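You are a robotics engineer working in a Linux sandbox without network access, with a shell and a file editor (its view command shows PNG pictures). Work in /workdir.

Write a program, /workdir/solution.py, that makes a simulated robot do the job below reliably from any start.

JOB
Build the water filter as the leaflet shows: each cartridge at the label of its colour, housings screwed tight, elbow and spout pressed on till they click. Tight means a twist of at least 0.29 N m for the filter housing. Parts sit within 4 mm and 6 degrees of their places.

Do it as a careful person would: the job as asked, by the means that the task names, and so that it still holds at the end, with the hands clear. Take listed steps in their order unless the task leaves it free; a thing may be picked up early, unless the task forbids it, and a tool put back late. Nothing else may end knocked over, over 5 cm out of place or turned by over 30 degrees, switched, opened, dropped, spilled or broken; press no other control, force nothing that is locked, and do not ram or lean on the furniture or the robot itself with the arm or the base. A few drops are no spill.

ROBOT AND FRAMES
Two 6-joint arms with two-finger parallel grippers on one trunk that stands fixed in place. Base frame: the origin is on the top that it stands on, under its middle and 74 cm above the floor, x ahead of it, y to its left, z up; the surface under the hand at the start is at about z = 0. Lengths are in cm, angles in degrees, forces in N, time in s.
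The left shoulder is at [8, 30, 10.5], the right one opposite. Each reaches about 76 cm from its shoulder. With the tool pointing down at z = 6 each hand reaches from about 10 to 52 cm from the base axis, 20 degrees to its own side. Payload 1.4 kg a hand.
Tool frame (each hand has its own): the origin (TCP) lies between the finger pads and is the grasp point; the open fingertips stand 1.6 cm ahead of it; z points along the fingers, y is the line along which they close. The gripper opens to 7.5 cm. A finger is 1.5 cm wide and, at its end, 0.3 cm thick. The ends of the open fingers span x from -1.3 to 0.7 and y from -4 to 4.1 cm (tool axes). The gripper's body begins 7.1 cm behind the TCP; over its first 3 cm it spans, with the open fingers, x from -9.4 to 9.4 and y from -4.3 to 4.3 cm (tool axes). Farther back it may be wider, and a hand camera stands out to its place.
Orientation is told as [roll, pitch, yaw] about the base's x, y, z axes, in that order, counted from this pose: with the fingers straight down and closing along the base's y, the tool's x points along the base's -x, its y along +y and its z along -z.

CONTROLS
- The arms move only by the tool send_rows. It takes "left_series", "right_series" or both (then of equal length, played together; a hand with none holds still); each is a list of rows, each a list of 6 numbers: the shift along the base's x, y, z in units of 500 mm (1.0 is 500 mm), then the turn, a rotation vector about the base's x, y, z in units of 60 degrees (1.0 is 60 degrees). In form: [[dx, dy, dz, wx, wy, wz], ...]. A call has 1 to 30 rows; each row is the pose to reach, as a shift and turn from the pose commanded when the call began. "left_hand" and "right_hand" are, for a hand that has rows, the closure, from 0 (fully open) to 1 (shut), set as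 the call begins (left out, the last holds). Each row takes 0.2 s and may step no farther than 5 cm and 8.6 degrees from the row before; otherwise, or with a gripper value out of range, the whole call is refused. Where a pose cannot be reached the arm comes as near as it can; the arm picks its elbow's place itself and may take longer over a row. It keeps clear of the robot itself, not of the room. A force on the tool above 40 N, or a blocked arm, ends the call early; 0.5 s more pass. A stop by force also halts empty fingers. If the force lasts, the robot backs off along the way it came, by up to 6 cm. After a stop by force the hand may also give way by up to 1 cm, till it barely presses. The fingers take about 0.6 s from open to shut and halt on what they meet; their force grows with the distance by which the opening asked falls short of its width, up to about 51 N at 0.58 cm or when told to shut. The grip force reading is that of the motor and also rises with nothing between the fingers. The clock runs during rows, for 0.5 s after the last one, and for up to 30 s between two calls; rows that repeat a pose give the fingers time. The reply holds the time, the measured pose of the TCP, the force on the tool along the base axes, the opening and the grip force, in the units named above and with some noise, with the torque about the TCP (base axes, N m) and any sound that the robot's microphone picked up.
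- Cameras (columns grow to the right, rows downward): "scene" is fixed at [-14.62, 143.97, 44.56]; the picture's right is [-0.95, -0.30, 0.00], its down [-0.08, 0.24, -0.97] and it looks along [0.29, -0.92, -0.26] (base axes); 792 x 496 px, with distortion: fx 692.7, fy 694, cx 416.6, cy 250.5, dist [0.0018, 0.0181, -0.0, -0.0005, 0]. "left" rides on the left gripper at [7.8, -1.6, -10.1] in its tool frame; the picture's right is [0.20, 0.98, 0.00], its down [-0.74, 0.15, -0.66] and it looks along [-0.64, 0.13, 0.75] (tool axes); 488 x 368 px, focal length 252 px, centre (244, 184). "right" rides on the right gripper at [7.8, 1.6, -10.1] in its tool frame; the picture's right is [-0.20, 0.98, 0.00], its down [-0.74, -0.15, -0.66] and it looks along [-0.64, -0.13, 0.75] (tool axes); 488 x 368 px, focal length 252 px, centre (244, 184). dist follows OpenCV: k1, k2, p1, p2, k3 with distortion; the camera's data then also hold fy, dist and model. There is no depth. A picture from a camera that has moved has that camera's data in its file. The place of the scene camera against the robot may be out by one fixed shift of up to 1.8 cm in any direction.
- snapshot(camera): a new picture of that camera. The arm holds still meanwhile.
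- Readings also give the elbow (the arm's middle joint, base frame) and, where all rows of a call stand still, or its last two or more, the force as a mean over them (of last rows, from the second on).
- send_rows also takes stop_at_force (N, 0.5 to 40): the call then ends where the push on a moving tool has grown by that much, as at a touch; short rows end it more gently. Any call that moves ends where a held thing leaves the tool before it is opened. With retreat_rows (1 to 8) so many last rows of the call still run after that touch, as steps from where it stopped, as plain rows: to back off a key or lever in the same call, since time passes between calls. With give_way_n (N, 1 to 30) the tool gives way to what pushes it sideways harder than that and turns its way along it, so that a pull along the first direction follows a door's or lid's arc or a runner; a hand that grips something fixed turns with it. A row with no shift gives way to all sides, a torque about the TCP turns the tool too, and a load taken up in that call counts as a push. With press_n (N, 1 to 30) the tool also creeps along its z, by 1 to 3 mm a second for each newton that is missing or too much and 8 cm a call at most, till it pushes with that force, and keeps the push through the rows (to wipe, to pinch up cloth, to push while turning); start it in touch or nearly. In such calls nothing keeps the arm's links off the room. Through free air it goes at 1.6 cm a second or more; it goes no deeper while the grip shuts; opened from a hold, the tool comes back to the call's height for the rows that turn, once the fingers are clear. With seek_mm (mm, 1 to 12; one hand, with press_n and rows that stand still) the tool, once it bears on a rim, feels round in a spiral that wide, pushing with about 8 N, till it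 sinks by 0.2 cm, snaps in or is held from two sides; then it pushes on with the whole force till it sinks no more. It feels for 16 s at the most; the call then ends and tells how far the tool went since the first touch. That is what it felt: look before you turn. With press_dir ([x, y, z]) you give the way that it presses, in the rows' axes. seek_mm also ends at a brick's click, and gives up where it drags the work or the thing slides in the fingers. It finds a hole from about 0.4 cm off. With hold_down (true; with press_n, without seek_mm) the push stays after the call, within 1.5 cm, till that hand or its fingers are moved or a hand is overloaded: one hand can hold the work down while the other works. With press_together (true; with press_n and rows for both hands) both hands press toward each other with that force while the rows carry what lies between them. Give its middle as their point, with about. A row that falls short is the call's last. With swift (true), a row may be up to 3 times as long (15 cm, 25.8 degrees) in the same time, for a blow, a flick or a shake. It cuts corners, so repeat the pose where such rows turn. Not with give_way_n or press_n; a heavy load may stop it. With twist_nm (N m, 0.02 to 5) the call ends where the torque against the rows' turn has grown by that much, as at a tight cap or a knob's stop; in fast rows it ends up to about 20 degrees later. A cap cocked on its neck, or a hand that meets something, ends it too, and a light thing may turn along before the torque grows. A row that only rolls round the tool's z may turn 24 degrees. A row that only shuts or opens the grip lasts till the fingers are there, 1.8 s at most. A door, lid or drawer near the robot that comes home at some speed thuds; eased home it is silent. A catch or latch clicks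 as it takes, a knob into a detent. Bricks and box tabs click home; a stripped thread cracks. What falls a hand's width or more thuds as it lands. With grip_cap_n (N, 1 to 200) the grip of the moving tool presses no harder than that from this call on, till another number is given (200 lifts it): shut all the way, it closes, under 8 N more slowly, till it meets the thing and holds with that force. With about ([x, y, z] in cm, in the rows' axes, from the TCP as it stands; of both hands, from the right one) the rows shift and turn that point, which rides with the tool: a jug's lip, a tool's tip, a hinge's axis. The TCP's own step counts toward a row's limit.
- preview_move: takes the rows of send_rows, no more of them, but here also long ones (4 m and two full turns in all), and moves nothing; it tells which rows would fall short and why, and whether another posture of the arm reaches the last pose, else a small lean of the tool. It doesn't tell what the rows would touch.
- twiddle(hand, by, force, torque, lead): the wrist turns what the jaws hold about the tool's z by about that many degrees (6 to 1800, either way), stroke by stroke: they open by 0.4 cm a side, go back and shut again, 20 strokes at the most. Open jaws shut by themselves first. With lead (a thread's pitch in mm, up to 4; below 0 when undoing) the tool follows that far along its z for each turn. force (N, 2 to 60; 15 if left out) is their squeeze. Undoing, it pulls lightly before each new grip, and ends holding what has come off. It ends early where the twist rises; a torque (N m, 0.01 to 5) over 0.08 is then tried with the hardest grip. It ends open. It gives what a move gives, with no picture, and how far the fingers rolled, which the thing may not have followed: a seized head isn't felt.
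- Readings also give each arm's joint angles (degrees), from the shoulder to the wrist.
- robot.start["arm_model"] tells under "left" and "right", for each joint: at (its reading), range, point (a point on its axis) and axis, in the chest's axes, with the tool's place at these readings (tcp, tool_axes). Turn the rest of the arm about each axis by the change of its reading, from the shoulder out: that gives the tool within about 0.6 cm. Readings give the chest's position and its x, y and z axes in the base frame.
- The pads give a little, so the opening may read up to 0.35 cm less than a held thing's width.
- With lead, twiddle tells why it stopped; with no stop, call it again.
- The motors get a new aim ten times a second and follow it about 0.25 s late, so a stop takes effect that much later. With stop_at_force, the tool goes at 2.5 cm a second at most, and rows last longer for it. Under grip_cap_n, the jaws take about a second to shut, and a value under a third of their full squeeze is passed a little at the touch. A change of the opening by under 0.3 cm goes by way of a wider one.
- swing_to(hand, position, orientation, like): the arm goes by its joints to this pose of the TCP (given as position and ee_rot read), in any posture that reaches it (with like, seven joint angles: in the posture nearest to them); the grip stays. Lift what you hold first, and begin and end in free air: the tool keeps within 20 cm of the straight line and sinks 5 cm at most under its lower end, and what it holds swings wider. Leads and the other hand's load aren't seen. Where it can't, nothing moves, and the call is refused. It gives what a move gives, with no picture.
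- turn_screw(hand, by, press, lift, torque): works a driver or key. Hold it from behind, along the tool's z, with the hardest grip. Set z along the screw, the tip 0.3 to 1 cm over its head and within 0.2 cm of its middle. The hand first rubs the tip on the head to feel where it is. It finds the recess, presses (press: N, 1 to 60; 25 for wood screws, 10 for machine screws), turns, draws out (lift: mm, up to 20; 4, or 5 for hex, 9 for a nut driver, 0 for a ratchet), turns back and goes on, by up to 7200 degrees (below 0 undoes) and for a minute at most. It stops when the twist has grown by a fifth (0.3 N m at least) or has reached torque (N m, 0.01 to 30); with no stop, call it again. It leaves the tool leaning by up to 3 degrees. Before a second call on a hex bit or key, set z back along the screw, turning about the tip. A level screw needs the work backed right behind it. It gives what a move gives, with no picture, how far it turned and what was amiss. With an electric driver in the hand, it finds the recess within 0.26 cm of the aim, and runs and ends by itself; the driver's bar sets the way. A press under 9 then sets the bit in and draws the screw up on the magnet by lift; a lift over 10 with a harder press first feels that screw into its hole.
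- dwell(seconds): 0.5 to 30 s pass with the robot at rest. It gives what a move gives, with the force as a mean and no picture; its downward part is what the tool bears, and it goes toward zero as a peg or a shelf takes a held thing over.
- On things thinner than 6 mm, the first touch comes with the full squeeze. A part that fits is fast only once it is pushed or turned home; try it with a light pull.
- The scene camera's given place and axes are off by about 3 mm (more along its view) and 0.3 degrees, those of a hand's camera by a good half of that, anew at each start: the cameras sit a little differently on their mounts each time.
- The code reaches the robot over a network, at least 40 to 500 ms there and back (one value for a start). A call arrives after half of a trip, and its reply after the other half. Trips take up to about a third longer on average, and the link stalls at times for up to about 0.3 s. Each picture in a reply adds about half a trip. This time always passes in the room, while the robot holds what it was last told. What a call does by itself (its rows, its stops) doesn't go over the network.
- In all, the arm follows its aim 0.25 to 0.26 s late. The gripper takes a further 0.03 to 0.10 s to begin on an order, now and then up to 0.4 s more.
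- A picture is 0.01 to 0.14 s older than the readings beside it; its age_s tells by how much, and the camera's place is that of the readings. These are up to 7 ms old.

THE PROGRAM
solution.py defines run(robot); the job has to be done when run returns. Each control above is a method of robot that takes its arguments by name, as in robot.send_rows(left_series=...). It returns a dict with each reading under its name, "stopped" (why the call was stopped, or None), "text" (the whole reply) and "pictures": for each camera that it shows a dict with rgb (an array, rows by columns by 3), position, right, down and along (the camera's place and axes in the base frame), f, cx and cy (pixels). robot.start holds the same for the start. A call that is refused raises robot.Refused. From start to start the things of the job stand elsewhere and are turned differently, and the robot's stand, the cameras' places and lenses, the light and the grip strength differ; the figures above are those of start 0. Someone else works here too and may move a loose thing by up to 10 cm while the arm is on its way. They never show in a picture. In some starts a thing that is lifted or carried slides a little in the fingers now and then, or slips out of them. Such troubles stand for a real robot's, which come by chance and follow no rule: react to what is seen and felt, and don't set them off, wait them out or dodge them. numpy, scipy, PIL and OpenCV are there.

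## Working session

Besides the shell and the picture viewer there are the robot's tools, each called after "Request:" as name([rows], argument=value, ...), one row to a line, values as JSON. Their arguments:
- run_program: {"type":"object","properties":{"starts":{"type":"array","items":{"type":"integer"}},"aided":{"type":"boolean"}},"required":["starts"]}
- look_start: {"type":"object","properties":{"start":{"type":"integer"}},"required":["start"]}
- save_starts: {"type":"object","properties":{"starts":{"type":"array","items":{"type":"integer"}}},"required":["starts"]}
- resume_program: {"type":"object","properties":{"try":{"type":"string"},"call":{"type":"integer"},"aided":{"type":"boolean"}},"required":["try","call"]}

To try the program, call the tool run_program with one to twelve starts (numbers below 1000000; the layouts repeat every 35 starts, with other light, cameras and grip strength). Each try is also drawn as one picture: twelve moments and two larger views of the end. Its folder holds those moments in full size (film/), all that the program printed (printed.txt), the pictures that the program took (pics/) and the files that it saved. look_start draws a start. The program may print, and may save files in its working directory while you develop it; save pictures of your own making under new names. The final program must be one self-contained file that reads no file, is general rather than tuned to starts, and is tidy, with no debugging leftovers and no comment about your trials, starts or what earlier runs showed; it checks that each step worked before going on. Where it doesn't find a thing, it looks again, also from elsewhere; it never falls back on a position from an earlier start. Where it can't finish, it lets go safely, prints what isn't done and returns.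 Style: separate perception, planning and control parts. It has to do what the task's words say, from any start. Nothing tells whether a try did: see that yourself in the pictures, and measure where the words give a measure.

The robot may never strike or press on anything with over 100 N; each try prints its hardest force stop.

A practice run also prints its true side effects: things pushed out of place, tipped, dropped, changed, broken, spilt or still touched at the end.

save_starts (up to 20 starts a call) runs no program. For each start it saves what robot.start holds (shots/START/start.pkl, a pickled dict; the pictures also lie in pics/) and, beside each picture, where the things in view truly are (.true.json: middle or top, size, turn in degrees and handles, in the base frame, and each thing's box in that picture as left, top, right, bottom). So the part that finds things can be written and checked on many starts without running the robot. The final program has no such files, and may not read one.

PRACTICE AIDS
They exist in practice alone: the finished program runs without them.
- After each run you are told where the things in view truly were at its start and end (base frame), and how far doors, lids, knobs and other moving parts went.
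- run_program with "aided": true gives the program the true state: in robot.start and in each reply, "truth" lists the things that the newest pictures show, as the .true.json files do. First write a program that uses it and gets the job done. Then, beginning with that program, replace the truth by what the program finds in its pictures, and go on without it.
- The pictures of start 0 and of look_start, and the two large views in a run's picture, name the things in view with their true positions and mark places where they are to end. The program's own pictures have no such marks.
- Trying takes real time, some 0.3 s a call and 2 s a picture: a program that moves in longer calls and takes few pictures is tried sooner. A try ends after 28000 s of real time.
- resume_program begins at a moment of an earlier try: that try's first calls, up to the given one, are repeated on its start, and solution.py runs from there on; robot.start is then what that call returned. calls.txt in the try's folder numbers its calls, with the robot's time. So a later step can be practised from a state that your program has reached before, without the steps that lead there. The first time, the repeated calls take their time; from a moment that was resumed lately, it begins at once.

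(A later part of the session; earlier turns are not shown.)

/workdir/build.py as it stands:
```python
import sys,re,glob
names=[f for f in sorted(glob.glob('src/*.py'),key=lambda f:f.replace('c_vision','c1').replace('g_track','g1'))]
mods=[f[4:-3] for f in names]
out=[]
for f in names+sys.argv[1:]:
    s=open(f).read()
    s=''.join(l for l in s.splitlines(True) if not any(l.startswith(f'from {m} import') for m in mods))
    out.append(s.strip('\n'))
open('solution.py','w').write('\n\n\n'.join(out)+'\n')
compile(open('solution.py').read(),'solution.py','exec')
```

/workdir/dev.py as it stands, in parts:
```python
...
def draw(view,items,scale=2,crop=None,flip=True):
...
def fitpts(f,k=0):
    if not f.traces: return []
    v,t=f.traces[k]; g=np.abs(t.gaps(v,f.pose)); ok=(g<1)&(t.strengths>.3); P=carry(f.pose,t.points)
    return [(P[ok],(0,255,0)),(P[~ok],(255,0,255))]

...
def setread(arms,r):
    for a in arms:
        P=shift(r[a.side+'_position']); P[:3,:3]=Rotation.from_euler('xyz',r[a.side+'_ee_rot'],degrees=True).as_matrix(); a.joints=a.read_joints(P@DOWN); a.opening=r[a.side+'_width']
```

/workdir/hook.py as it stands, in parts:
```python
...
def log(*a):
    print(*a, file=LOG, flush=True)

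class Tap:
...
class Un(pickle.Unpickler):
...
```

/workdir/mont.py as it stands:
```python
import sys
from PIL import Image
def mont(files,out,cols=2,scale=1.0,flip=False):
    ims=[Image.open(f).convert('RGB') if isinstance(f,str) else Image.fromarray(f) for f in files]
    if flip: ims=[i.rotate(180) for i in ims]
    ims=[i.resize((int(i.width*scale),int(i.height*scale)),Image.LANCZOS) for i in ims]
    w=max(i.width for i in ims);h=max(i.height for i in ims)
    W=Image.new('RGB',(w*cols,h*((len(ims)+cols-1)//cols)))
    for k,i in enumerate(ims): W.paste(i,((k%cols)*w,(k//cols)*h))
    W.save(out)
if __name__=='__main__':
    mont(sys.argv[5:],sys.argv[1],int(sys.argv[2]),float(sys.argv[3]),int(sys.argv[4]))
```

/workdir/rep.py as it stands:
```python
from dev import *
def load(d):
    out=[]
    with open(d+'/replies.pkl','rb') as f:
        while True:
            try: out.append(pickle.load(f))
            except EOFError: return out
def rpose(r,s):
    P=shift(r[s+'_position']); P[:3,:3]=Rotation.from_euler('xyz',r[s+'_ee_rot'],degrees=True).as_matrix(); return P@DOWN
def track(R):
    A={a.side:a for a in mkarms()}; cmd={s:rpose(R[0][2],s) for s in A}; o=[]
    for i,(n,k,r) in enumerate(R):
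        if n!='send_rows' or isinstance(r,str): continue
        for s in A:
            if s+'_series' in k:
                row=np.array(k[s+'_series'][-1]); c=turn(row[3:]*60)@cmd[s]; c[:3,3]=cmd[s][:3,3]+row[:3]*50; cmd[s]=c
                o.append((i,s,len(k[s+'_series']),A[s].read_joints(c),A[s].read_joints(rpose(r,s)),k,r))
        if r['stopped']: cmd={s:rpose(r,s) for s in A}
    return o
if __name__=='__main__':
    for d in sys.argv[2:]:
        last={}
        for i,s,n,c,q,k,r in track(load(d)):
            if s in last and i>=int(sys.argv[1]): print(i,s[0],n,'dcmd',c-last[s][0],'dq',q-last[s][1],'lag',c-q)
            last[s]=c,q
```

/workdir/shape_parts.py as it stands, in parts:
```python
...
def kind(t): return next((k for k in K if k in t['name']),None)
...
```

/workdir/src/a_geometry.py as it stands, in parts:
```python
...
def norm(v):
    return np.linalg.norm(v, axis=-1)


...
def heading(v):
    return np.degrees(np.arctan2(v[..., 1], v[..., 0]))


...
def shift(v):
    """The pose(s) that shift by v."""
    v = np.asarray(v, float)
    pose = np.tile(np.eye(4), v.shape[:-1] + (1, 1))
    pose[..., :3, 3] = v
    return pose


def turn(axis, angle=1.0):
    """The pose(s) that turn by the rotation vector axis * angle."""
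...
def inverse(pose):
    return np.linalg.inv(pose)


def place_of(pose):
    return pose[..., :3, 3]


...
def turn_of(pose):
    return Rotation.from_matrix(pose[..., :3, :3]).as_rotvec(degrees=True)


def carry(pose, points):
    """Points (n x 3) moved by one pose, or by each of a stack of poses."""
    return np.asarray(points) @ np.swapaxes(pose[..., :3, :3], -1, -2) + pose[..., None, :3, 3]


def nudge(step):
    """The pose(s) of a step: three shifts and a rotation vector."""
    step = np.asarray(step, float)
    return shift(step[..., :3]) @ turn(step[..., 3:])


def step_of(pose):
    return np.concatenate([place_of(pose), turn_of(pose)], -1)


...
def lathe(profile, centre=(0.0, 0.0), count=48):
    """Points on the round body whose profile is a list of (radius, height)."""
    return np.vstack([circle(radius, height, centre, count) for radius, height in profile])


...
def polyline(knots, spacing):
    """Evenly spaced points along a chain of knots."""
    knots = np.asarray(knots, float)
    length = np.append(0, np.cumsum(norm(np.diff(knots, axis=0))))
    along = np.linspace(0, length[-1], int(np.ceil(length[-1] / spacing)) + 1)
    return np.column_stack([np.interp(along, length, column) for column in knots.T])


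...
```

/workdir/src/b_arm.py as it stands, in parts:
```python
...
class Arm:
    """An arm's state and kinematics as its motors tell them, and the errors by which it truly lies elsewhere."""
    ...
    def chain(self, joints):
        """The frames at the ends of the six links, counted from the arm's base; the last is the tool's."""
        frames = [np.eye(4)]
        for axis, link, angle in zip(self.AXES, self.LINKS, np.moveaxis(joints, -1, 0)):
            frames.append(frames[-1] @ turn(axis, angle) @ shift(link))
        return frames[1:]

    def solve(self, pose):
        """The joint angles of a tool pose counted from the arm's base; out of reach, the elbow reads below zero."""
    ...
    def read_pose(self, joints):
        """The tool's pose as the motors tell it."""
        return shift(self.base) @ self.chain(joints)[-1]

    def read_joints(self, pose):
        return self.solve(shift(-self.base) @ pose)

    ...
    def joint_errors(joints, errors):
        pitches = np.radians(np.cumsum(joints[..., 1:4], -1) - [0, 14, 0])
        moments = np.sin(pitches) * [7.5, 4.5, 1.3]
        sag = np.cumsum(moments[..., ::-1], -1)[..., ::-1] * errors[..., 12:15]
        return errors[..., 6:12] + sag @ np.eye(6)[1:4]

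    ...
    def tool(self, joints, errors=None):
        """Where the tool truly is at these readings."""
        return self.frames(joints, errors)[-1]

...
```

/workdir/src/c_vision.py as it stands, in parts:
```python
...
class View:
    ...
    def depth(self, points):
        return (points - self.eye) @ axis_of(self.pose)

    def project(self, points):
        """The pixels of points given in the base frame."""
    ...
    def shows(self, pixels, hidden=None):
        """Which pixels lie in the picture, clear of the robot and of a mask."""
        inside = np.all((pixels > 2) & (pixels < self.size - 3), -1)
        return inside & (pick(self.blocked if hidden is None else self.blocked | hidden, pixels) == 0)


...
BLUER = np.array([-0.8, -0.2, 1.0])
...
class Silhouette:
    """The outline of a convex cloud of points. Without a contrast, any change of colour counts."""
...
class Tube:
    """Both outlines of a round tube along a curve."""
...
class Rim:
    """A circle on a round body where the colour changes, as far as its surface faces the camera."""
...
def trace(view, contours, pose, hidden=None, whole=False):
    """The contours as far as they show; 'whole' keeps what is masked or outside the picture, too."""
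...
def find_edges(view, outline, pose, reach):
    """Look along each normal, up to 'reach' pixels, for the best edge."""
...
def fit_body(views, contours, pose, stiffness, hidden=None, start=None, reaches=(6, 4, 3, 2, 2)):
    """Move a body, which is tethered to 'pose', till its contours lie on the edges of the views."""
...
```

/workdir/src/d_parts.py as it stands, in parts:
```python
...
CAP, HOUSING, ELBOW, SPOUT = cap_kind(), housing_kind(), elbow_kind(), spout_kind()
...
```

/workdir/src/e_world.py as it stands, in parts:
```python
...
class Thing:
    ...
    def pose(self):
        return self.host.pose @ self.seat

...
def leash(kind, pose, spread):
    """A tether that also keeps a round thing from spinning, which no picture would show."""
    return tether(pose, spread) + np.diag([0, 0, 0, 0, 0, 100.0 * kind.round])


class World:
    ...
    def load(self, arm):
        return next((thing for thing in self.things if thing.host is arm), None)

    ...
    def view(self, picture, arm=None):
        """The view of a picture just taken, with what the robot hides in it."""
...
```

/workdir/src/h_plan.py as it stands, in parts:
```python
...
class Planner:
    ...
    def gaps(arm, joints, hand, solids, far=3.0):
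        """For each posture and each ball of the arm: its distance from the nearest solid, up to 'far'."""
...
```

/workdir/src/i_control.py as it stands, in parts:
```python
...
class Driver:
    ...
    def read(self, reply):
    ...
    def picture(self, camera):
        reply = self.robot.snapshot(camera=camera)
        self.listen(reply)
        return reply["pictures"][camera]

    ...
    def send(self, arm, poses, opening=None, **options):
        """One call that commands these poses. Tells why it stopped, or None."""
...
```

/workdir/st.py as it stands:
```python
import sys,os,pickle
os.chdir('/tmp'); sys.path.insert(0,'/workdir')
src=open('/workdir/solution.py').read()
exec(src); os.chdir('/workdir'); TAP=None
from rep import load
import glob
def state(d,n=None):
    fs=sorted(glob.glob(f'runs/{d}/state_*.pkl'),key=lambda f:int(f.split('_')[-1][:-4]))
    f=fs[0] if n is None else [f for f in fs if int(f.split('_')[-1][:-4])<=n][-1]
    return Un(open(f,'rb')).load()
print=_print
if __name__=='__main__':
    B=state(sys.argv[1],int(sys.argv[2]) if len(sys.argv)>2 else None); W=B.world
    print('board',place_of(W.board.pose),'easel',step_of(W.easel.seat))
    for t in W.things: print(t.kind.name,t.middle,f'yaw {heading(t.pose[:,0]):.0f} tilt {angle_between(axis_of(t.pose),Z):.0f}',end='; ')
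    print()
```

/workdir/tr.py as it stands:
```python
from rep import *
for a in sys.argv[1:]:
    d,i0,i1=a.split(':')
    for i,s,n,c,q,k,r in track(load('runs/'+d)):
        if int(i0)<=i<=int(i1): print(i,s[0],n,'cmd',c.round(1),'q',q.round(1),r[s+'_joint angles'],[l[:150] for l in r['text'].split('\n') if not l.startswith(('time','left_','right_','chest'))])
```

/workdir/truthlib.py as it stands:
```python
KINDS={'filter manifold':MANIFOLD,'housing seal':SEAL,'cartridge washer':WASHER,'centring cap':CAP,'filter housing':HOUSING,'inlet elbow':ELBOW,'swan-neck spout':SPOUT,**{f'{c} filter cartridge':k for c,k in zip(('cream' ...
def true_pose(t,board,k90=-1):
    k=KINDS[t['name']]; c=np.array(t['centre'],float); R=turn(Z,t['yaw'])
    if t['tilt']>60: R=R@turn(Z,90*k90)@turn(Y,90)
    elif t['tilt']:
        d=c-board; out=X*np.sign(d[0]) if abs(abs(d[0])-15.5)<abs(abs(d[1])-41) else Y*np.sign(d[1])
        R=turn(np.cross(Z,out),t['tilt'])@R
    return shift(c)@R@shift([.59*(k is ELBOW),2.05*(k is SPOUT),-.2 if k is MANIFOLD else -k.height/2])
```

```bash
cd /workdir && cat > exp4.py <<'E'
def run(robot):
    global TAP
    TAP = Tap(robot, 110)
    B = Un(open('/workdir/runs/012_start6/state_108.pkl', 'rb')).load(); D=B.driver; D.read(robot.start); a=B.arms[0]
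    q=np.array([-27.8,47.4,36.9,86.3,0.7,3.7]); D.command[a]=a.read_pose(q)
    D.picture('scene'); D.picture('left')
    def go(q,n=3):
        D.send(a,a.read_pose(np.linspace(a.read_joints(D.command[a]),q,n+1)[1:])); log('  Q',q,a.joints)
    for w in (86.3,85,84,82,80,78,76,80,83,84,85,86,87,87.8,84):
        q[3]=w; go(q)
    for e in (33,30,28,33,37):
        q[2]=e; q[3]=85.3; go(q)
E
python build.py truthlib.py hook.py exp4.py
```

```text
(no output)
```

Request:
resume_program(try="012_start6", call=110)

```text
start 6: the program ran to its end; ended at 218 s after 22 calls; force stops 0; side effects: none; picture: runs/013_start6/film.png
truly, at the start (base frame, cm): filter manifold middle [35.4, 10.3, 4.1], turned -88.0 degrees; housing seal middle [25.5, 34.5, 1.7], turned -90.0 degrees; cartridge washer middle [45.0, 18.5, 1.6], turned -90.0 degrees; cream filter cartridge middle [32.3, 48.3, 4.7], turned -170.0 degrees; centring cap middle [11.7, 13.6, 0.9], turned 0.0 degrees; housing seal middle [35.0, 34.5, 1.7], turned -90.0 degrees; cartridge washer middle [45.0, 11.0, 1.6], turned -90.0 degrees; centring cap middle [23.6, -1.6, 1.6], turned 176.0 degrees; housing seal middle [44.5, 34.5, 1.7], turned -90.0 degrees; cartridge washer middle [45.0, 3.5, 1.6], turned -90.0 degrees; orange filter cartridge middle [23.5, 50.4, 4.7], turned 52.0 degrees; centring cap middle [25.5, -16.6, 1.6], turned -166.0 degrees; filter housing middle [6.8, -12.0, 5.7], turned 137.0 degrees; filter housing middle [34.6, -25.1, 6.4], turned 39.0 degrees; filter housing middle [46.3, -12.2, 6.4], turned 100.0 degrees; inlet elbow middle [47.9, 25.7, 2.4], turned -176.0 degrees
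truly, at the end (base frame, cm): filter manifold middle [35.4, 10.3, 4.1], turned -88.0 degrees; housing seal middle [35.1, 18.7, 4.2], turned -129.0 degrees; cartridge washer middle [45.0, 18.5, 1.6], turned -90.0 degrees; cream filter cartridge middle [32.3, 48.3, 4.7], turned -170.0 degrees; centring cap middle [11.7, 13.6, 0.9], turned 0.0 degrees; housing seal middle [35.8, 1.9, 4.2], turned 164.0 degrees; cartridge washer middle [45.0, 11.0, 1.6], turned -90.0 degrees; black filter cartridge middle [56.5, 46.0, 1.9], turned -91.0 degrees; centring cap middle [23.6, -1.6, 1.6], turned 176.0 degrees; housing seal middle [35.5, 10.3, 4.2], turned -136.0 degrees; cartridge washer middle [45.0, 3.5, 1.6], turned -90.0 degrees; orange filter cartridge middle [23.5, 50.4, 4.7], turned 52.0 degrees; centring cap middle [25.5, -16.6, 1.6], turned -166.0 degrees; filter housing middle [6.8, -12.0, 5.7], turned 137.0 degrees; filter housing middle [34.6, -25.1, 6.4], turned 39.0 degrees; filter housing middle [46.3, -12.2, 6.4], turned 100.0 degrees
```

```bash
cd /workdir && d=$(ls -d runs/013*); grep -v snap $d/log.txt | sed 's/send l n3//; s/  */ /g; s/w 4.*//' | paste - - | cut -c1-200; ls $d/pics | tail -5
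```

```text
#113 t194 [48.82, 7.78, 11.74] F [2.8, -2.2, -0.7] T [-0.4, -0.63, -0.02] 	 Q [-27.8 47.4 36.9 86.3 0.7 3.7] [-27.95 48.75 36.21 78.77 0.47 3.89]
#114 t195 [48.88, 7.75, 12.23] F [-4.8, 2.6, -4.8] T [-0.36, -0.6, -0.06] 	 Q [-27.8 47.4 36.9 85. 0.7 3.7] [-27.93 47.91 36.67 78.25 0.46 3.7 ]
#115 t196 [48.91, 7.72, 12.33] F [-4.7, 2.6, -3.9] T [-0.29, -0.53, 0.01] 	 Q [-27.8 47.4 36.9 84. 0.7 3.7] [-27.94 48.08 36.12 78.53 0.49 3.59]
#116 t197 [49.29, 7.62, 12.53] F [-8.3, 3.0, -5.6] T [-0.23, -0.48, 0.03] 	 Q [-27.8 47.4 36.9 82. 0.7 3.7] [-27.85 48.14 35.67 77.92 0.49 3.66]
#117 t198 [48.88, 7.9, 11.99] F [6.4, -3.5, 1.3] T [-0.1, -0.11, 0.02] 	 Q [-27.8 47.4 36.9 80. 0.7 3.7] [-27.82 48.02 37. 78.2 0.58 3.72]
#118 t200 [48.96, 7.82, 12.3] F [-5.0, 2.9, -2.7] T [-0.05, -0.09, 0.02] 	 Q [-27.8 47.4 36.9 78. 0.7 3.7] [-27.91 47.73 36.86 78.02 0.74 3.71]
#119 t201 [49.64, 7.52, 12.47] F [-4.0, 2.3, -2.5] T [-0.05, 0.03, 0.02] 	 Q [-27.8 47.4 36.9 76. 0.7 3.7] [-27.84 47.75 36.68 76.39 0.7 3.74]
#120 t202 [48.74, 7.92, 12.24] F [-8.0, 4.8, -4.7] T [-0.12, -0.19, -0.02] 	 Q [-27.8 47.4 36.9 80. 0.7 3.7] [-27.87 47.55 37.28 78.3 0.59 3.67]
#121 t203 [48.58, 7.97, 12.25] F [6.3, -3.1, 1.5] T [-0.19, -0.31, 0.01] 	 Q [-27.8 47.4 36.9 83. 0.7 3.7] [-27.88 47.63 37.05 78.85 0.52 3.66]
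#122 t205 [48.59, 8.03, 12.25] F [-2.3, 0.4, -2.9] T [-0.21, -0.46, 0.0] 	 Q [-27.8 47.4 36.9 84. 0.7 3.7] [-27.85 47.52 37.25 78.76 0.64 3.6 ]
#123 t206 [48.62, 8.06, 12.4] F [-10.4, 4.1, -6.0] T [-0.33, -0.59, 0.02] 	 Q [-27.8 47.4 36.9 85. 0.7 3.7] [-27.8 47.4 37.13 78.8 0.61 3.65]
#124 t207 [48.7, 7.95, 12.62] F [-7.8, 4.3, -4.5] T [-0.35, -0.64, -0.02] 	 Q [-27.8 47.4 36.9 86. 0.7 3.7] [-27.89 47.28 36.88 78.66 0.68 3.64]
#125 t208 [48.94, 7.88, 12.81] F [0.3, -1.0, -1.3] T [-0.37, -0.76, 0.03] 	 Q [-27.8 47.4 36.9 87. 0.7 3.7] [-27.82 47.55 36.02 78.66 0.65 3.6 ]
#126 t210 [48.61, 8.1, 12.24] F [4.7, -3.2, -1.2] T [-0.43, -0.71, 0.02] 	 Q [-27.8 47.4 36.9 87.8 0.7 3.7] [-27.8 47.64 37.05 78.93 0.73 3.65]
#127 t211 [48.77, 7.96, 12.46] F [-1.5, -0.3, -1.8] T [-0.28, -0.47, 0.02] 	 Q [-27.8 47.4 36.9 84. 0.7 3.7] [-27.91 47.48 36.89 78.53 0.89 3.62]
#128 t212 [50.14, 7.3, 14.75] F [-6.8, 2.5, -5.1] T [-0.35, -0.71, 0.02] 	 Q [-27.8 47.4 33. 85.3 0.7 3.7] [-27.78 47.28 32.6 77.52 0.7 3.62]
#129 t214 [51.14, 6.71, 16.04] F [6.2, -3.4, -0.1] T [-0.37, -0.71, 0.0] 	 Q [-27.8 47.4 30. 85.3 0.7 3.7] [-27.85 47.95 29.06 76.79 0.71 3.64]
#130 t215 [51.19, 6.62, 16.73] F [-3.9, 1.7, -7.3] T [-0.4, -0.8, -0.01] 	 Q [-27.8 47.4 28. 85.3 0.7 3.7] [-27.94 46.99 29.46 76.13 0.79 3.69]
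#131 t216 [50.33, 7.14, 14.62] F [4.2, -2.5, 0.2] T [-0.38, -0.66, 0.03] 	 Q [-27.8 47.4 33. 85.3 0.7 3.7] [-27.83 47.86 31.9 77.45 0.67 3.66]
#132 t218 [49.1, 7.85, 12.64] F [3.2, -3.1, -0.4] T [-0.33, -0.58, 0.02] 	 Q [-27.8 47.4 37. 85.3 0.7 3.7] [-27.76 47.81 35.96 78.35 0.62 3.66]
136_scene.json
136_scene.png
137_left.json
137_left.png
```

```bash
cd /workdir && cat > q.py <<'E'
from st import *
B=state('012_start6',108); a=B.arms[0]; print(a.errors)
for q in ([-27.9,47.28,36.88,78.66,.7,3.6],[-27.78,47.28,32.6,77.52,.7,3.6],[-27.94,46.99,29.46,76.13,.8,3.7],[7.1,31.2,57.6,82.2,.8,-2],[-12.7,-4.9,84.9,84.6,0,0],[30.1,15.1,61.3,84.5,-20.8,-108.7],[71.1,-45.6,120.3,84,-20.2,-107.2],[15.1,-44.3,120,83.1,-19.2,-113.5],[0,-55.1,110.1,84.6,0,.6]):
    q=np.array(q); print(q,a.read_joints(shift([1.17,0,.05])@a.tool(q)),a.read_joints(a.tool(q)))
import re
for s in (3,6,9,12):
    B=state(f'012_start{s}',108); L=[l for l in open(f'runs/012_start{s}/log.txt') if 'fit manifold' in l and 'err' in l][:8]
    print(s,L[-1].split('err')[1][:22],[a.errors[:3] for a in B.arms])
E
python q.py
```

```text
[ 1.24  0.25 -0.59 -0.16 -0.54  0.    0.14 -0.39  0.58  5.18 -0.47 -1.01  0.11  0.04 -0.05 -0.42 -0.03 -0.04 -0.02  0.07 -0.  ]
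[-27.9   47.28  36.88  78.66   0.7    3.6 ] [-26.3   60.91 -57.3   94.35   0.08   4.04] [-26.91  56.58 -57.3   90.87   0.2    3.43]
[-27.78  47.28  32.6   77.52   0.7    3.6 ] [-26.19  58.84 -57.3   90.99  -0.05   4.01] [-26.8   58.28 -57.3   91.54   0.12   3.42]
[-27.94  46.99  29.46  76.13   0.8    3.7 ] [-26.34  57.02 -57.3   87.97  -0.07   4.08] [-26.96  56.44 -57.3   88.55   0.15   3.5 ]
[ 7.1 31.2 57.6 82.2  0.8 -2. ] [ 7.26 40.58 44.17 92.31  0.12 -3.01] [ 7.46 36.24 51.59 89.23  0.11 -2.81]
[-12.7  -4.9  84.9  84.6   0.    0. ] [-10.92   0.07  81.49  88.54  -0.77   0.59] [-11.42  -2.45  84.07  88.47  -0.69   0.1 ]
[  30.1   15.1   61.3   84.5  -20.8 -108.7] [  29.63   19.74   57.47   89.27  -21.6  -110.46] [  30.59   17.06   61.25   88.56  -21.83 -109.45]
[  71.1  -45.6  120.3   84.   -20.2 -107.2] [  60.25  -45.74  123.18   82.87  -17.91 -119.49] [  67.85  -46.11  123.11   85.82  -20.32 -111.87]
[  15.1  -44.3  120.    83.1  -19.2 -113.5] [  15.99  -41.2   121.64   83.55  -20.24 -113.84] [  18.11  -43.35  122.19   85.92  -20.81 -111.66]
[  0.  -55.1 110.1  84.6   0.    0.6] [  4.76 -52.45 112.5   84.44  -3.27   3.25] [  7.05 -54.3  112.29  86.63  -4.59   5.11]
3  [-1.12 -0.1   0.08] t [array([ 0.18,  0.15, -0.61]), array([-0.08, -0.09,  0.13])]
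6  [-1.08  0.05  0.01] t [array([ 1.24,  0.25, -0.59]), array([-0.63, -0.29, -0.57])]
9  [-0.53  0.1  -0.05] t [array([ 0.71, -0.07, -0.68]), array([-0.63, -0.49, -0.1 ])]
12  [ 0.53 -0.09  0.02] t [array([-0.27, -0.34, -0.29]), array([ 0.23,  0.05, -0.16])]
```

```bash
cd /workdir && cat > q.py <<'E'
from st import *
from rep import rpose
from scipy.optimize import least_squares
off={3:[1.12,.1,-.08],6:[1.08,-.05,0],9:[.53,-.1,.05],12:[-.53,.09,0]}
def toolB(a,j,e):
    q=a.solve(shift(e[:3])@a.chain(j)[-1]); q=q+a.joint_errors(q,e)
    return shift(a.base+e[21:24])@turn(e[3:6])@a.chain(q)[-1]@nudge(e[15:21])
def toolA(a,j,e): return shift(e[21:24])@a.tool(j,e[:21])
for s in (3,6,9,12):
    B=state(f'012_start{s}',330); R=load(f'runs/012_start{s}')
    for a in B.arms:
        P=rpose(R[0][2],a.side); j0=a.read_joints(P); print(s,a.side[0],'home err',place_of(a.tool(j0)-P)+off[s])
    S=[x for x in B.world.atlas.sightings if x.joints[2]>45]; marks=list(dict.fromkeys(x.landmark for x in S))
    for name,tool in (('A',toolA),('B',toolB)):
        sp=np.append(Arm.ERROR_SPREAD,[.01]*3)
        def sq(W):
            w,v=np.linalg.eigh((W+W.T)/2); return (v*np.sqrt(w.clip(0))).T
        L=np.array([sq(x.weight) for x in S]); LM=np.array([sq(m.stiffness) for m in marks]); M0=np.array([m.pose for m in marks]); ME=inverse(np.array([m.expected for m in marks]))
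        mi=np.array([marks.index(x.landmark) for x in S]); J=np.array([x.joints for x in S]); H=np.array([x.in_hand for x in S]); ai=np.array([B.arms.index(x.arm) for x in S])
        def res(p):
            M=M0@nudge(p[48:].reshape(-1,6)); T=np.zeros((len(S),4,4))
            for i,a in enumerate(B.arms): T[ai==i]=tool(a,J[ai==i],p[24*i:24*i+24])
            r=np.einsum('nij,nj->ni',L,step_of(inverse(T@H)@shift(off[s])@M[mi]))
            return np.concatenate([r.ravel(),np.einsum('nij,nj->ni',LM,step_of(ME@M)).ravel(),p[:48]/np.tile(sp,2),place_of(M-M0).mean(0)*50])
        p=np.concatenate([np.append(a.errors,[0,0,0]) for a in B.arms]+[np.zeros(6*len(marks))])
        o=least_squares(res,p,loss='soft_l1',max_nfev=12); print('  ',name,len(S),f'{2*o.cost:.0f}',o.x[:21].round(1),o.x[24:45].round(1))
E
python q.py | sed 's/  */ /g'
```

```text
3 l home err [ 0.28 -0.17 0.11]
3 r home err [ 0.19 -0.06 0.09]
 A 169 381 [ 1.3 0.2 -0.6 0. -0.9 0. 0.2 0.1 -0.3 2.5 -2.5 4.6 0.1 0.2 -0.3 -0. -0.2 -0.6 -0.1 0.1 0.1] [ 1.1 0. -0.2 -0.5 -0.3 -0. -0.3 -0.4 -0.2 2.4 0.1 -0.9 0.1 0. 0.1 0. 0. -0.1 0. -0.1 -0. ]
 B 169 423 [ 1.3 0.3 -0.7 0.1 -1. -0. 0.3 0.1 -0.3 2.5 -2.6 4.6 0.1 0.2 -0.3 -0. -0.2 -0.6 -0.1 0.1 0.1] [ 1.1 0. -0.2 -0.5 -0.3 -0.1 -0.3 -0.4 -0.2 2.5 0.1 -0.9 0.1 0. 0.2 0. 0. -0.1 0. -0.1 -0. ]
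6 l home err [ 0.28 0.06 -0.27]
6 r home err [ 0.11 0.29 -0.21]
 A 123 332 [ 2.2 0.2 -0.5 -0.1 -0.6 -0. 0.1 -0.3 0.6 5.2 -0.5 -1. 0.1 0. -0.1 -0.4 -0. 0. -0. 0.1 -0. ] [ 0.2 -0.3 -0.5 -0.1 -0.3 0. -0.3 -0.1 -0.5 1. 1. 2.2 0.2 -0. -0.4 0.1 0.2 -0.3 0. -0.1 -0. ]
 B 123 300 [ 2.5 0.1 -0.5 -0.2 -1.2 0. 0.5 -0.4 0.6 5.7 -0.7 -0.8 0.1 0. -0.1 -0.4 -0. 0.3 -0.1 0. 0.1] [ 0.3 -0.3 -0.5 -0.1 -0.4 0. -0.2 -0.1 -0.5 1. 1.1 2.2 0.1 -0. -0.3 0.1 0.2 -0.3 -0. -0.1 -0. ]
9 l home err [ 0.44 -0.33 -0.11]
9 r home err [ 0.03 -0.22 0.03]
 A 165 379 [ 1.3 -0.2 -0.5 0.3 -0.5 -0. -0.1 -0.5 -0.8 2.5 0. 0.8 0.1 0.3 -0.1 -0.3 -0.1 -0.2 -0. -0.2 0. ] [-0. -0.6 -0. -0.5 -0.2 0. -0.6 -0.4 -0.6 -0.2 1.7 4.3 0.1 0.1 -0.4 0.2 -0.1 -0. 0.1 -0. 0. ]
 B 165 399 [ 1.3 -0.2 -0.5 0.3 -0.6 0. -0.1 -0.5 -0.8 2.5 0. 0.8 0.1 0.3 -0.1 -0.2 -0.1 -0.2 -0. -0.2 0. ] [ 0. -0.6 -0. -0.4 -0.2 0. -0.6 -0.4 -0.6 -0.1 1.7 4.3 0.1 0.1 -0.3 0.2 -0.1 -0. 0.1 -0. 0. ]
12 l home err [ 0.01 -0.38 0.28]
12 r home err [ 0.27 -0.23 0.17]
 A 566 927 [-0.5 -0.2 -0.1 0.4 -0.4 -0. -0. -0.4 -0.2 -1.7 0. 0.4 0.1 0. -0.8 0.2 -0.2 -0.5 -0.2 -0.1 0. ] [-0. 0. -0.4 -0.2 -0.3 -0. -0.1 -0.6 -1.1 -0.7 0.3 -2.5 0.1 0.2 -0.2 0. -0.1 -0.5 0.1 -0. -0. ]
 B 566 915 [-0.5 -0.2 -0.1 0.4 -0.4 -0. -0.1 -0.4 -0.2 -1.7 0.1 0.4 0.1 0. -0.8 0.2 -0.2 -0.5 -0.2 -0.1 0. ] [-0. 0. -0.4 -0.2 -0.3 -0. -0.1 -0.6 -1.1 -0.7 0.3 -2.5 0.1 0.2 -0.2 0.1 -0.1 -0.5 0.1 -0. -0. ]
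```

```bash
cd /workdir
./lg 012_start12 '^#71 ' '^#83 '; python mont.py v/a.png 3 0.5 0 runs/012_start12/ov/0074.jpg runs/012_start12/ov/0076.jpg runs/012_start12/ov/0078.jpg runs/012_start12/ov/0096.jpg runs/012_start3/ov/0332.jpg runs/012_start9/ov/0347.jpg; grep -h "SLIDE\|SITS" runs/012_start{3,6,9}/log.txt | sed 's/  */ /g' | paste - - | head -30
```

```text
#71 t135 r n5 [35.44,9.36,4.97] F [0.8,-0.1,-1.6] T [0.02,-0.02,-0.05] w 2.84 4.7 
 fit seal sup 0.73 n 51 moved [ 0.78 0.44 -0.57] turn 4.7 tilt 4.9 err [ 1.39 0.12 -0.72] ttilt 9 tyaw -92.0 [2.9,4.6]
#73 t140 r n23 [32.76,-14.44,9.47] F [1.9,1.7,2.1] T [-0.03,0.07,-0.05] w 2.84 4.3 
 fit seal sup 0.79 n 54 moved [-0.19 -0.07 0.13] turn 1.7 tilt 1.9 err [ 1.38 0.21 -0.23] ttilt 4 tyaw -93.0 [7.9,9.0]
 fit manifold sup 0.81 n 326 moved [0.17 0.1 0.23] turn 0.9 tilt 0.5 err [ 0.74 -0.1 0.25] ttilt 0 tyaw -90.0 [0.7,7.5]
#75 t143 r n4 [33.16,-14.38,8.25] F [2.0,1.2,1.8] T [0.0,0.05,0.01] w 5.49 19.2 
 fit seal sup 0.82 n 66 moved [-0.63 -0.3 0.44] turn 2.3 tilt 1.8 err [ 0.77 -0.09 0.15] ttilt 3 tyaw -93.0 [6.8,7.7]
 fit manifold sup 0.86 n 365 moved [ 0.02 -0.02 0.09] turn 0.2 tilt 0.5 err [ 0.74 -0.13 0.14] ttilt 0 tyaw -90.0 [0.7,7.5]
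#77 t145 r n4 [33.68,-14.15,7.26] F [-0.3,0.7,1.6] T [-0.03,0.07,-0.05] w 5.63 7.8 
 fit seal sup 0.91 n 69 moved [-0.12 -0.07 0.09] turn 0.7 tilt 0.6 err [ 0.61 -0.23 0.14] ttilt 1 tyaw -93.0 [6.0,6.6]
 fit manifold sup 0.84 n 336 moved [-0.03 -0.05 -0. ] turn 0.1 tilt 0.5 err [ 0.7 -0.18 0.06] ttilt 0 tyaw -90.0 [0.7,7.5]
 rel before [ 0.04 -0.18 2.23]
#79 t147 r n4 {stop_at_force: 15} [33.85,-14.12,6.55] F [-1.1,-0.1,0.3] T [-0.02,-0.01,-0.02] w 5.65 7.8 
#80 t148 r n2 {stop_at_force: 15} [33.84,-14.08,6.39] F [0.4,1.1,3.5] T [-0.01,0.04,-0.03] w 5.65 7.6 
#81 t149 r n2 {stop_at_force: 15} [33.8,-14.14,6.09] F [0.4,0.0,3.3] T [0.01,0.08,-0.02] w 5.65 8.3 
#82 t150 r n3 {stop_at_force: 15} [33.76,-14.14,5.88] F [-0.2,0.0,4.6] T [-0.04,0.06,-0.02] w 5.61 7.3 
 SLIDE seal False [ 0.02 -0.07 0.86]
#83 t152 r n5 [33.84,-14.12,8.7] F [-2.5,-1.2,-0.2] T [-0.02,-0.02,-0.03] w 5.4 0.1 stopped in row 5 (right hand): the held thing left the tool; CM
 SLIDE seal True [0.05 0.02 0.66]	 SITS seal True [-0.01 0.02 0.15 2.41 -0.59 0. ]
 SLIDE seal True [-0.05 -0.05 0.52]	 SITS seal True [-0.03 0. 0.15 3.31 -2.03 0. ]
 SLIDE seal True [-0.02 -0.01 0.71]	 SITS seal True [ 0.03 0.01 0.17 1.57 -1.27 -0. ]
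 SLIDE washer True [ 0.02 -0.02 0.53]	 SITS washer True [-0. 0.03 0.1 1.3 -0.97 -0. ]
 SLIDE washer True [-0.09 -0.08 0.68]	 SITS washer True [-0.03 0.01 0.07 1.01 -0.91 -0. ]
 SLIDE washer True [-0.02 0.06 0.55]	 SITS washer True [ 0.02 0.02 0.09 0.87 -0.58 0. ]
 SLIDE cream cartridge True [-0. 0.02 -0.17]	 SITS cream cartridge True [-0.04 0.02 -0.04 0.36 -0.21 -0. ]
 SLIDE black cartridge True [ 0.02 0.06 -0.11]	 SITS black cartridge True [ 0.03 0.02 -0.09 0.52 -0.33 -0. ]
 SLIDE orange cartridge True [ 0.01 0.02 -0.15]	 SITS orange cartridge True [ 0.02 0.02 -0.06 0.52 -0.75 0. ]
 SLIDE cap True [-0.03 -0.01 -0.03]	 SITS cap True [-0.05 -0.02 -0.06 -0.17 -0.01 -0. ]
 SLIDE cap True [0.17 0.2 0.01]	 SITS cap True [ 0.03 -0.06 -0.02 1.52 -1.31 0. ]
 SLIDE cap True [-0.13 0.17 -0.07]	 SITS cap True [-0.07 -0.09 0. 0.57 0.17 0. ]
 SLIDE seal True [ 0. -0.08 0.36]	 SITS seal True [-0.01 -0.03 0.19 3.33 -1.39 -0. ]
 SLIDE seal True [-0.08 -0.08 0.61]	 SITS seal True [ 0. 0.03 0.21 2.75 -2.46 0. ]
 SLIDE seal True [0.03 0. 0.48]	 SITS seal True [ 0.03 0.03 0.17 0.23 -2.4 0. ]
 SLIDE seal True [-0. 0.02 0.48]	 SITS seal True [-0.01 0.05 0.15 2.36 -0.43 0. ]
 SLIDE seal True [-0.05 -0.03 0.38]	 SITS seal True [-0.03 0.01 0.22 2.94 -2.59 0. ]
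 SLIDE seal True [-0.04 0.02 0.49]	 SITS seal True [-0.05 -0.01 0.18 3. 1.15 -0. ]
 SLIDE washer True [ 0.04 -0.05 0.46]	 SITS washer True [ 0.02 -0.03 0.06 1.18 -0.36 -0. ]
 SLIDE washer True [-0.1 -0.05 0.32]	 SITS washer True [ 0.04 -0.02 0.1 1.2 -0.77 0. ]
 SLIDE washer False [ 0.06 -0.06 1.72]	 SLIDE washer True [ 0.02 -0.07 0.53]
 SITS washer True [-0.03 -0.01 0.06 1.06 -0.38 0. ]	 SLIDE cream cartridge True [ 0.02 0.05 -0.15]
 SITS cream cartridge True [ 0.02 0.02 -0.08 0.58 -0.24 0. ]	 SLIDE black cartridge True [ 0.06 0.03 -0.15]
 SITS black cartridge True [ 0.03 0.01 -0.08 0.47 -0.34 0. ]	 SLIDE orange cartridge True [ 0.07 0.05 -0.2 ]
 SITS orange cartridge True [ 0.06 0.02 -0.11 0.56 -0.51 0. ]	 SLIDE cap True [ 0.05 0.08 -0.06]
 SITS cap True [-0.02 0. -0.03 0.42 0.19 0. ]	 SLIDE cap True [-0.22 0.09 -0.05]
 SITS cap True [-0.09 -0.04 0.01 0.41 1.4 -0. ]	 SLIDE cap False [0.32 0.22 0.42]
 SLIDE cap True [ 0.04 -0. -0.03]	 SITS cap True [ 0.09 -0.05 -0.01 1.19 -1.02 0. ]
```

View /workdir/v/a.png

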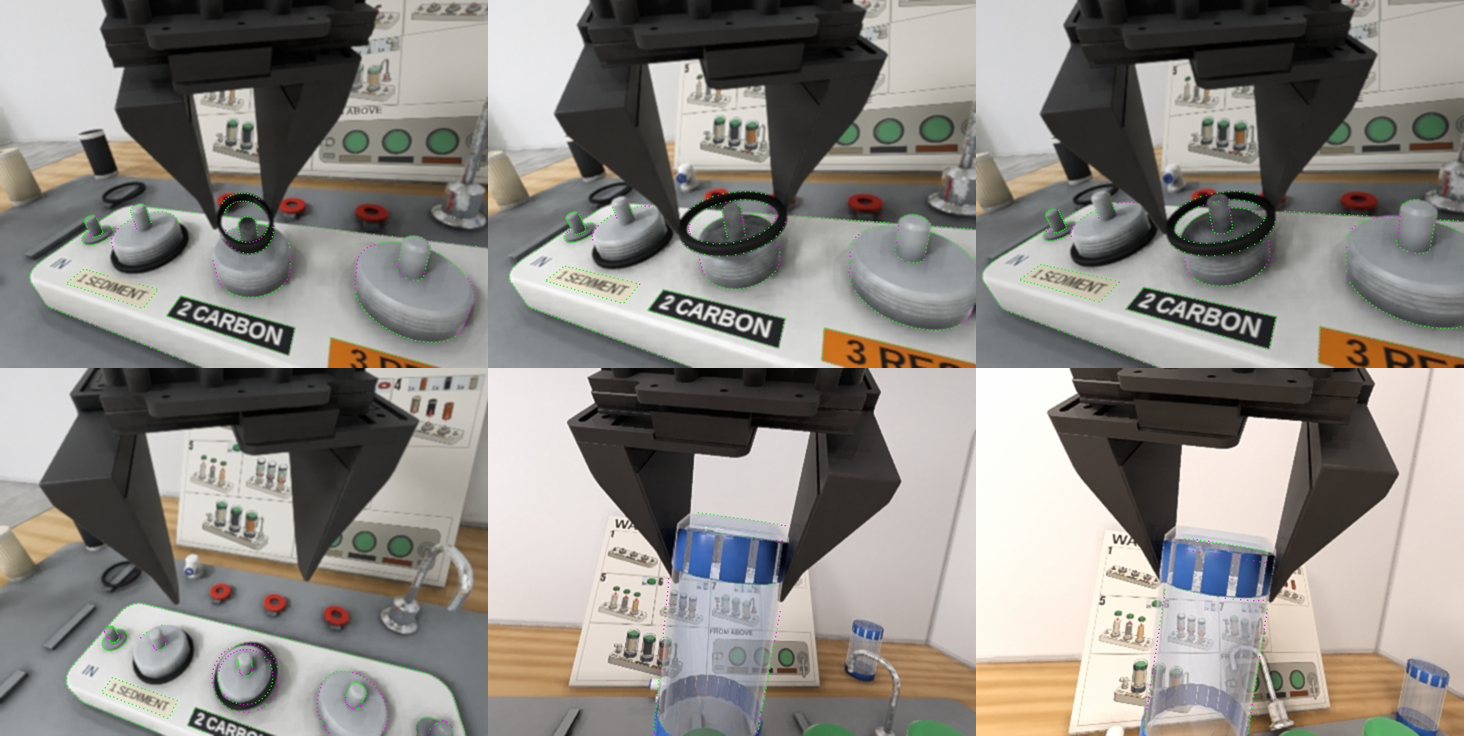

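```bash
cd /workdir && python - <<'E'
import cv2,numpy as np
ims=[cv2.imread(f'runs/{f}.jpg')[250:736,300:680] for f in ('012_start3/ov/0330','012_start3/ov/0332','012_start9/ov/0345','012_start9/ov/0347')]
cv2.imwrite('v/a.png',np.hstack(ims))
E
grep "fit housing" runs/012_start9/log.txt | head -12 | sed 's/  */ /g; s/at \[[^]]*\]//'; grep "fit.*cartridge" runs/012_start9/log.txt | head -8 | sed 's/  */ /g; s/at \[[^]]*\]//';  grep "fit cap" runs/012_start9/log.txt | tail -10 | sed 's/  */ /g; s/at \[[^]]*\]//'
```

```text
 fit housing sup 0.84 n 87 moved [-0.17 0.03 -0.13] turn 0.2 tilt 0.5  err [-0.45 -0.05 -0.13] ttilt 0 tyaw 78.0 [0.7, 12.2]
 fit housing sup 0.77 n 102 moved [-0.08 -0.23 -0.33] turn 0.1 tilt 0.5  err [-0.37 -0.29 -0.34] ttilt 0 tyaw 78.0 [0.7, 12.2]
 fit housing sup 0.69 n 81 moved [ 0.14 0.11 -0.02] turn 2.0 tilt 2.7  err [-0.33 -0.33 -0.36] ttilt 1 tyaw 79.0 [2.7, 14.3]
 fit housing sup 0.61 n 73 moved [-0. -0.09 -0.38] turn 4.0 tilt 5.1  err [ 0.45 -0.24 -0.55] ttilt 0 tyaw 157.0 [17.4, 28.9]
 fit housing sup 0.64 n 77 moved [ 0.09 0.36 -0.05] turn 1.0 tilt 0.9  err [-0.4 -0.42 -0.79] ttilt 6 tyaw 79.0 [3.7, 15.7]
 fit housing sup 0.68 n 88 moved [0.18 0.1 0.05] turn 0.6 tilt 0.7  err [-0.02 0.03 -0.57] ttilt 0 tyaw 78.0 [0.7, 12.2]
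 fit housing sup 0.81 n 83 moved [-0.33 0.17 -0.17] turn 0.2 tilt 0.5  err [-0.44 -0.23 -0.19] ttilt 0 tyaw 78.0 [0.7, 12.2]
 fit housing sup 0.75 n 102 moved [-0.14 -0.07 -0.18] turn 0.3 tilt 0.4  err [-0.3 -0.38 -0.22] ttilt 0 tyaw 78.0 [0.7, 12.2]
 fit housing sup 0.69 n 81 moved [ 0.08 0.19 -0.07] turn 2.0 tilt 2.4  err [-0.28 -0.37 -0.26] ttilt 1 tyaw 79.0 [2.7, 14.3]
 fit housing sup 0.72 n 86 moved [ 0.03 -0.01 -0.11] turn 1.1 tilt 2.0  err [ 0.13 -0.01 -0.14] ttilt 0 tyaw 159.0 [16.9, 28.4]
 fit housing sup 0.66 n 77 moved [-0.03 0.1 -0.01] turn 0.5 tilt 1.0  err [-0.2 -0.44 -0.4 ] ttilt 2 tyaw 79.0 [3.1, 14.7]
 fit housing sup 0.60 n 79 moved [ 0.24 -0.14 -0.23] turn 0.4 tilt 0.7  err [-0.05 -0.77 -0.24] ttilt 0 tyaw 79.0 [0.7, 12.2]
 fit cream cartridge sup 0.66 n 82 moved [ 0.05 -0.04 0.05] turn 0.2 tilt 0.3  err [-0.44 -0.01 0.06] ttilt 0 tyaw 118.0 [0.7, 8.7]
 fit cream cartridge sup 0.72 n 106 moved [ 0.1 -0.03 -0.01] turn 0.3 tilt 0.5  err [-0.39 -0.02 -0.01] ttilt 0 tyaw 118.0 [0.7, 8.7]
 fit cream cartridge sup 0.68 n 78 moved [-0. 0.09 -0.01] turn 0.7 tilt 0.5  err [-0.38 0. 0.05] ttilt 1 tyaw 119.0 [3.0, 11.1]
 fit cream cartridge sup 0.65 n 75 moved [ 0. -0. -0.01] turn 0.0 tilt 0.6  err [-0.37 -0.05 -0.05] ttilt 1 tyaw 64.0 [9.6, 17.6]
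 fit cream cartridge sup 0.63 n 73 moved [ 0. -0. -0.01] turn 0.1 tilt 0.4  err [-0.4 -0.05 -0.03] ttilt 1 tyaw 64.0 [8.5, 16.5]
 fit cream cartridge sup 0.63 n 73 moved [-0. 0. -0.] turn 0.1 tilt 0.2  err [-0.33 0.04 -0.07] ttilt 0 tyaw 64.0 [8.0, 16.0]
 fit cream cartridge sup 0.80 n 115 moved [ 0.02 -0.02 -0.08] turn 0.6 tilt 0.4  err [-0.34 0.06 -0.1 ] ttilt 0 tyaw 64.0 [6.2, 14.2]
 fit black cartridge sup 0.92 n 115 moved [-0.05 0.08 -0.05] turn 0.3 tilt 0.7  err [-0.43 0.1 -0.08] ttilt 0 tyaw 36.0 [0.7, 8.7]
 fit cap sup 0.92 n 45 moved [-0. 0.31 -0.29] turn 0.3 tilt 0.3  err [-0.36 0.22 -0.28] ttilt 0 tyaw 2.0 [0.7, 2.5]
 fit cap sup 0.96 n 42 moved [ 0.14 0.06 -0.08] turn 0.8 tilt 0.7  err [-0.3 0.12 -0.21] ttilt 1 tyaw 2.0 [2.5, 4.3]
 fit cap sup 0.97 n 42 moved [ 0.09 -0.07 -0.04] turn 0.1 tilt 0.9  err [-0.24 -0.04 0.11] ttilt 3 tyaw -5.0 [15.7, 17.8]
 fit cap sup 0.99 n 43 moved [ 0.04 -0.03 -0.01] turn 0.2 tilt 0.5  err [-0.12 -0. -0.05] ttilt 2 tyaw -5.0 [16.2, 18.2]
 fit cap sup 0.99 n 43 moved [ 0.02 -0.01 -0.01] turn 0.5 tilt 0.1  err [-0.16 0.05 0.03] ttilt 2 tyaw -5.0 [14.9, 16.9]
 fit cap sup 0.99 n 43 moved [ 0.01 -0.02 -0.01] turn 0.1 tilt 0.3  err [-0.16 0.07 0.02] ttilt 2 tyaw -5.0 [14.4, 16.4]
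 fit cap sup 0.99 n 43 moved [-0. 0. 0.01] turn 0.7 tilt 0.4  err [-0.12 -0.02 -0.01] ttilt 2 tyaw -5.0 [16.3, 18.3]
 fit cap sup 0.99 n 43 moved [ 0. 0. -0.] turn 0.3 tilt 0.2  err [-0.19 0.05 -0.04] ttilt 2 tyaw -5.0 [15.1, 17.1]
 fit cap sup 0.99 n 42 moved [-0.01 0. -0. ] turn 0.1 tilt 0.2  err [-0.13 0.03 0.06] ttilt 2 tyaw -5.0 [14.4, 16.5]
 fit cap sup 0.99 n 47 moved [-0.05 -0.09 -0.01] turn 1.6 tilt 1.6  err [-0.31 -0.1 0.01] ttilt 0 tyaw -5.0 [13.5, 15.3]
```

View /workdir/v/a.png

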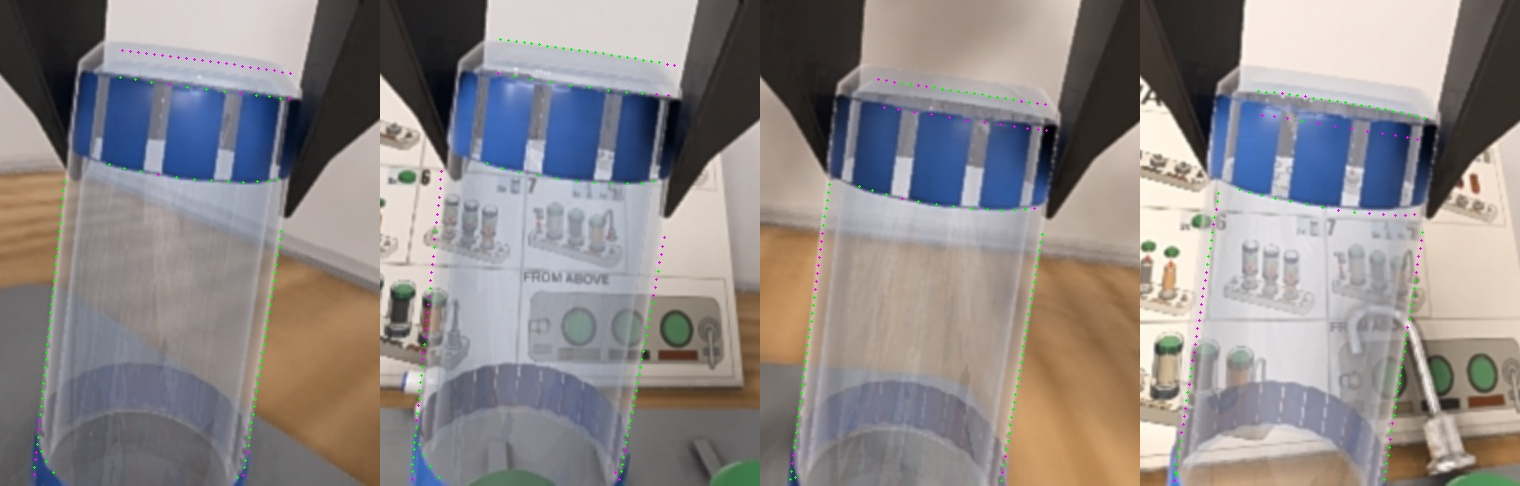

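```bash
cd /workdir && cat > hs.py <<'E'
from st import *
from dev import setread,draw,fitpts
import dev
def data(d,off,kind=HOUSING,n=330,near=32):
    B=state(d,n); W=B.world; R=load('runs/'+d); out=[]
    for i,(nm,k,r) in enumerate(R):
        if isinstance(r,str) or i==0: continue
        if nm!='snapshot': setread(B.arms,r); continue
        c=k['camera']
        if c=='scene' or i>640: continue
        a=B.arms[c=='right']; eye=place_of(a.pose@a.mount)
        for t in r.get('truth',[]):
            if KINDS.get(t['name']) is kind and norm(eye-t['centre'])<near and t['tilt']<3:
                p=dict(r['pictures'][c]); p['rgb']=cv2.imdecode(p['rgb'],1); v=W.view(p,a)
                if v.shows(v.project(np.array(t['centre']))): out.append((i,v,shift(np.array(t['centre'])-off-Z*kind.height/2),t['tilt']))
    return out
if __name__=='__main__':
    D=data('012_start3',[1.0,.1,-.05])+data('012_start9',[.45,-.05,0])+data('012_start6',[1.08,-.05,0])
    print(len(D),sum(norm(v.eye-place_of(p))<20 for _,v,p,_ in D))
    band=lathe([(2.85,8.8),(2.85,10.8)]); sides=polyline([[0,0,1.6],[0,0,8.6]],.35)
    def model(r0,z0,r1,z1):
        return [Tube(sides,2.72,None,.5),Silhouette(lathe([(2.8,0),(2.8,1.35)]),BLUER),Rim(2.8,1.35,(0,1),(1,0),BLUER),Rim(r0,z0,(-1,-1),(-1,0),BLUER,1,(band,)),
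            Silhouette(lathe([(2.85,8.89),(2.85,10.73)]),BLUER),Rim(2.85,10.73,(0,1),(1,0),BLUER)]
    M={'old':HOUSING.contours,'new':model(2.7,0,0,0)}
    for name,C in M.items():
        E=[]; G=[[] for c in C]; ims=[]
        for i,v,p,tl in D:
            f=fit_body([v],C,p,leash(HOUSING,p,[.5,.5,.5,4,4,4]))
            if f.count<20: continue
            ax=turn(Z,-heading(place_of(p)-v.eye))[:3,:3]
            E.append([*ax@place_of(f.pose-p),*ax@turn_of(f.pose),f.support,norm(v.eye-place_of(p))])
            for g,c in zip(G,C):
                t=trace(v,[c],f.pose)
                if len(t.points): find_edges(v,t,f.pose,3); g+=list((t.gaps(v,f.pose)*v.depth(carry(f.pose,t.points))/252)[t.strengths>.5])
            ims.append(cv2.resize(draw(v,[(carry(p,[5*Z]),(0,0,0))]+fitpts(f),2,130),(380,380)))
        E=np.array(E)
        for m in (E[:,7]<20,E[:,7]>=20): print(name,m.sum(),'mean',E[m].mean(0),'sd',E[m].std(0))
        print([f'{np.median(g):.2f}/{len(g)}' for g in G])
    ims=ims[::len(ims)//8][:8]; cv2.imwrite('v/a.png',np.vstack([np.hstack(ims[:4]),np.hstack(ims[4:])])[...,::-1])
E
python hs.py
```

```text
119 39
old 39 mean [ 0.34 -0.04 -0.07 -0.53 -0.4   0.    0.7  16.9 ] sd [0.32 0.16 0.17 0.79 2.7  0.   0.11 0.56]
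old 80 mean [ 0.45  0.05 -0.47 -0.46  1.56 -0.    0.73 26.25] sd [0.41 0.14 0.31 0.54 2.07 0.   0.08 4.34]
['-0.01/9857', '-0.01/656', '-0.02/736', '-0.02/1499', '-0.03/1520']
new 39 mean [ 0.58 -0.05 -0.21 -0.44  0.68 -0.    0.51 16.9 ] sd [0.63 0.16 0.15 0.69 1.28 0.   0.09 0.56]
new 80 mean [ 0.42  0.06 -0.28 -0.4   0.03 -0.    0.58 26.25] sd [0.34 0.14 0.23 0.51 1.12 0.   0.11 4.34]
['-0.03/4286', '-0.04/3167', '-0.02/718', '-0.03/794', '-0.02/4775', '-0.03/1321']
```

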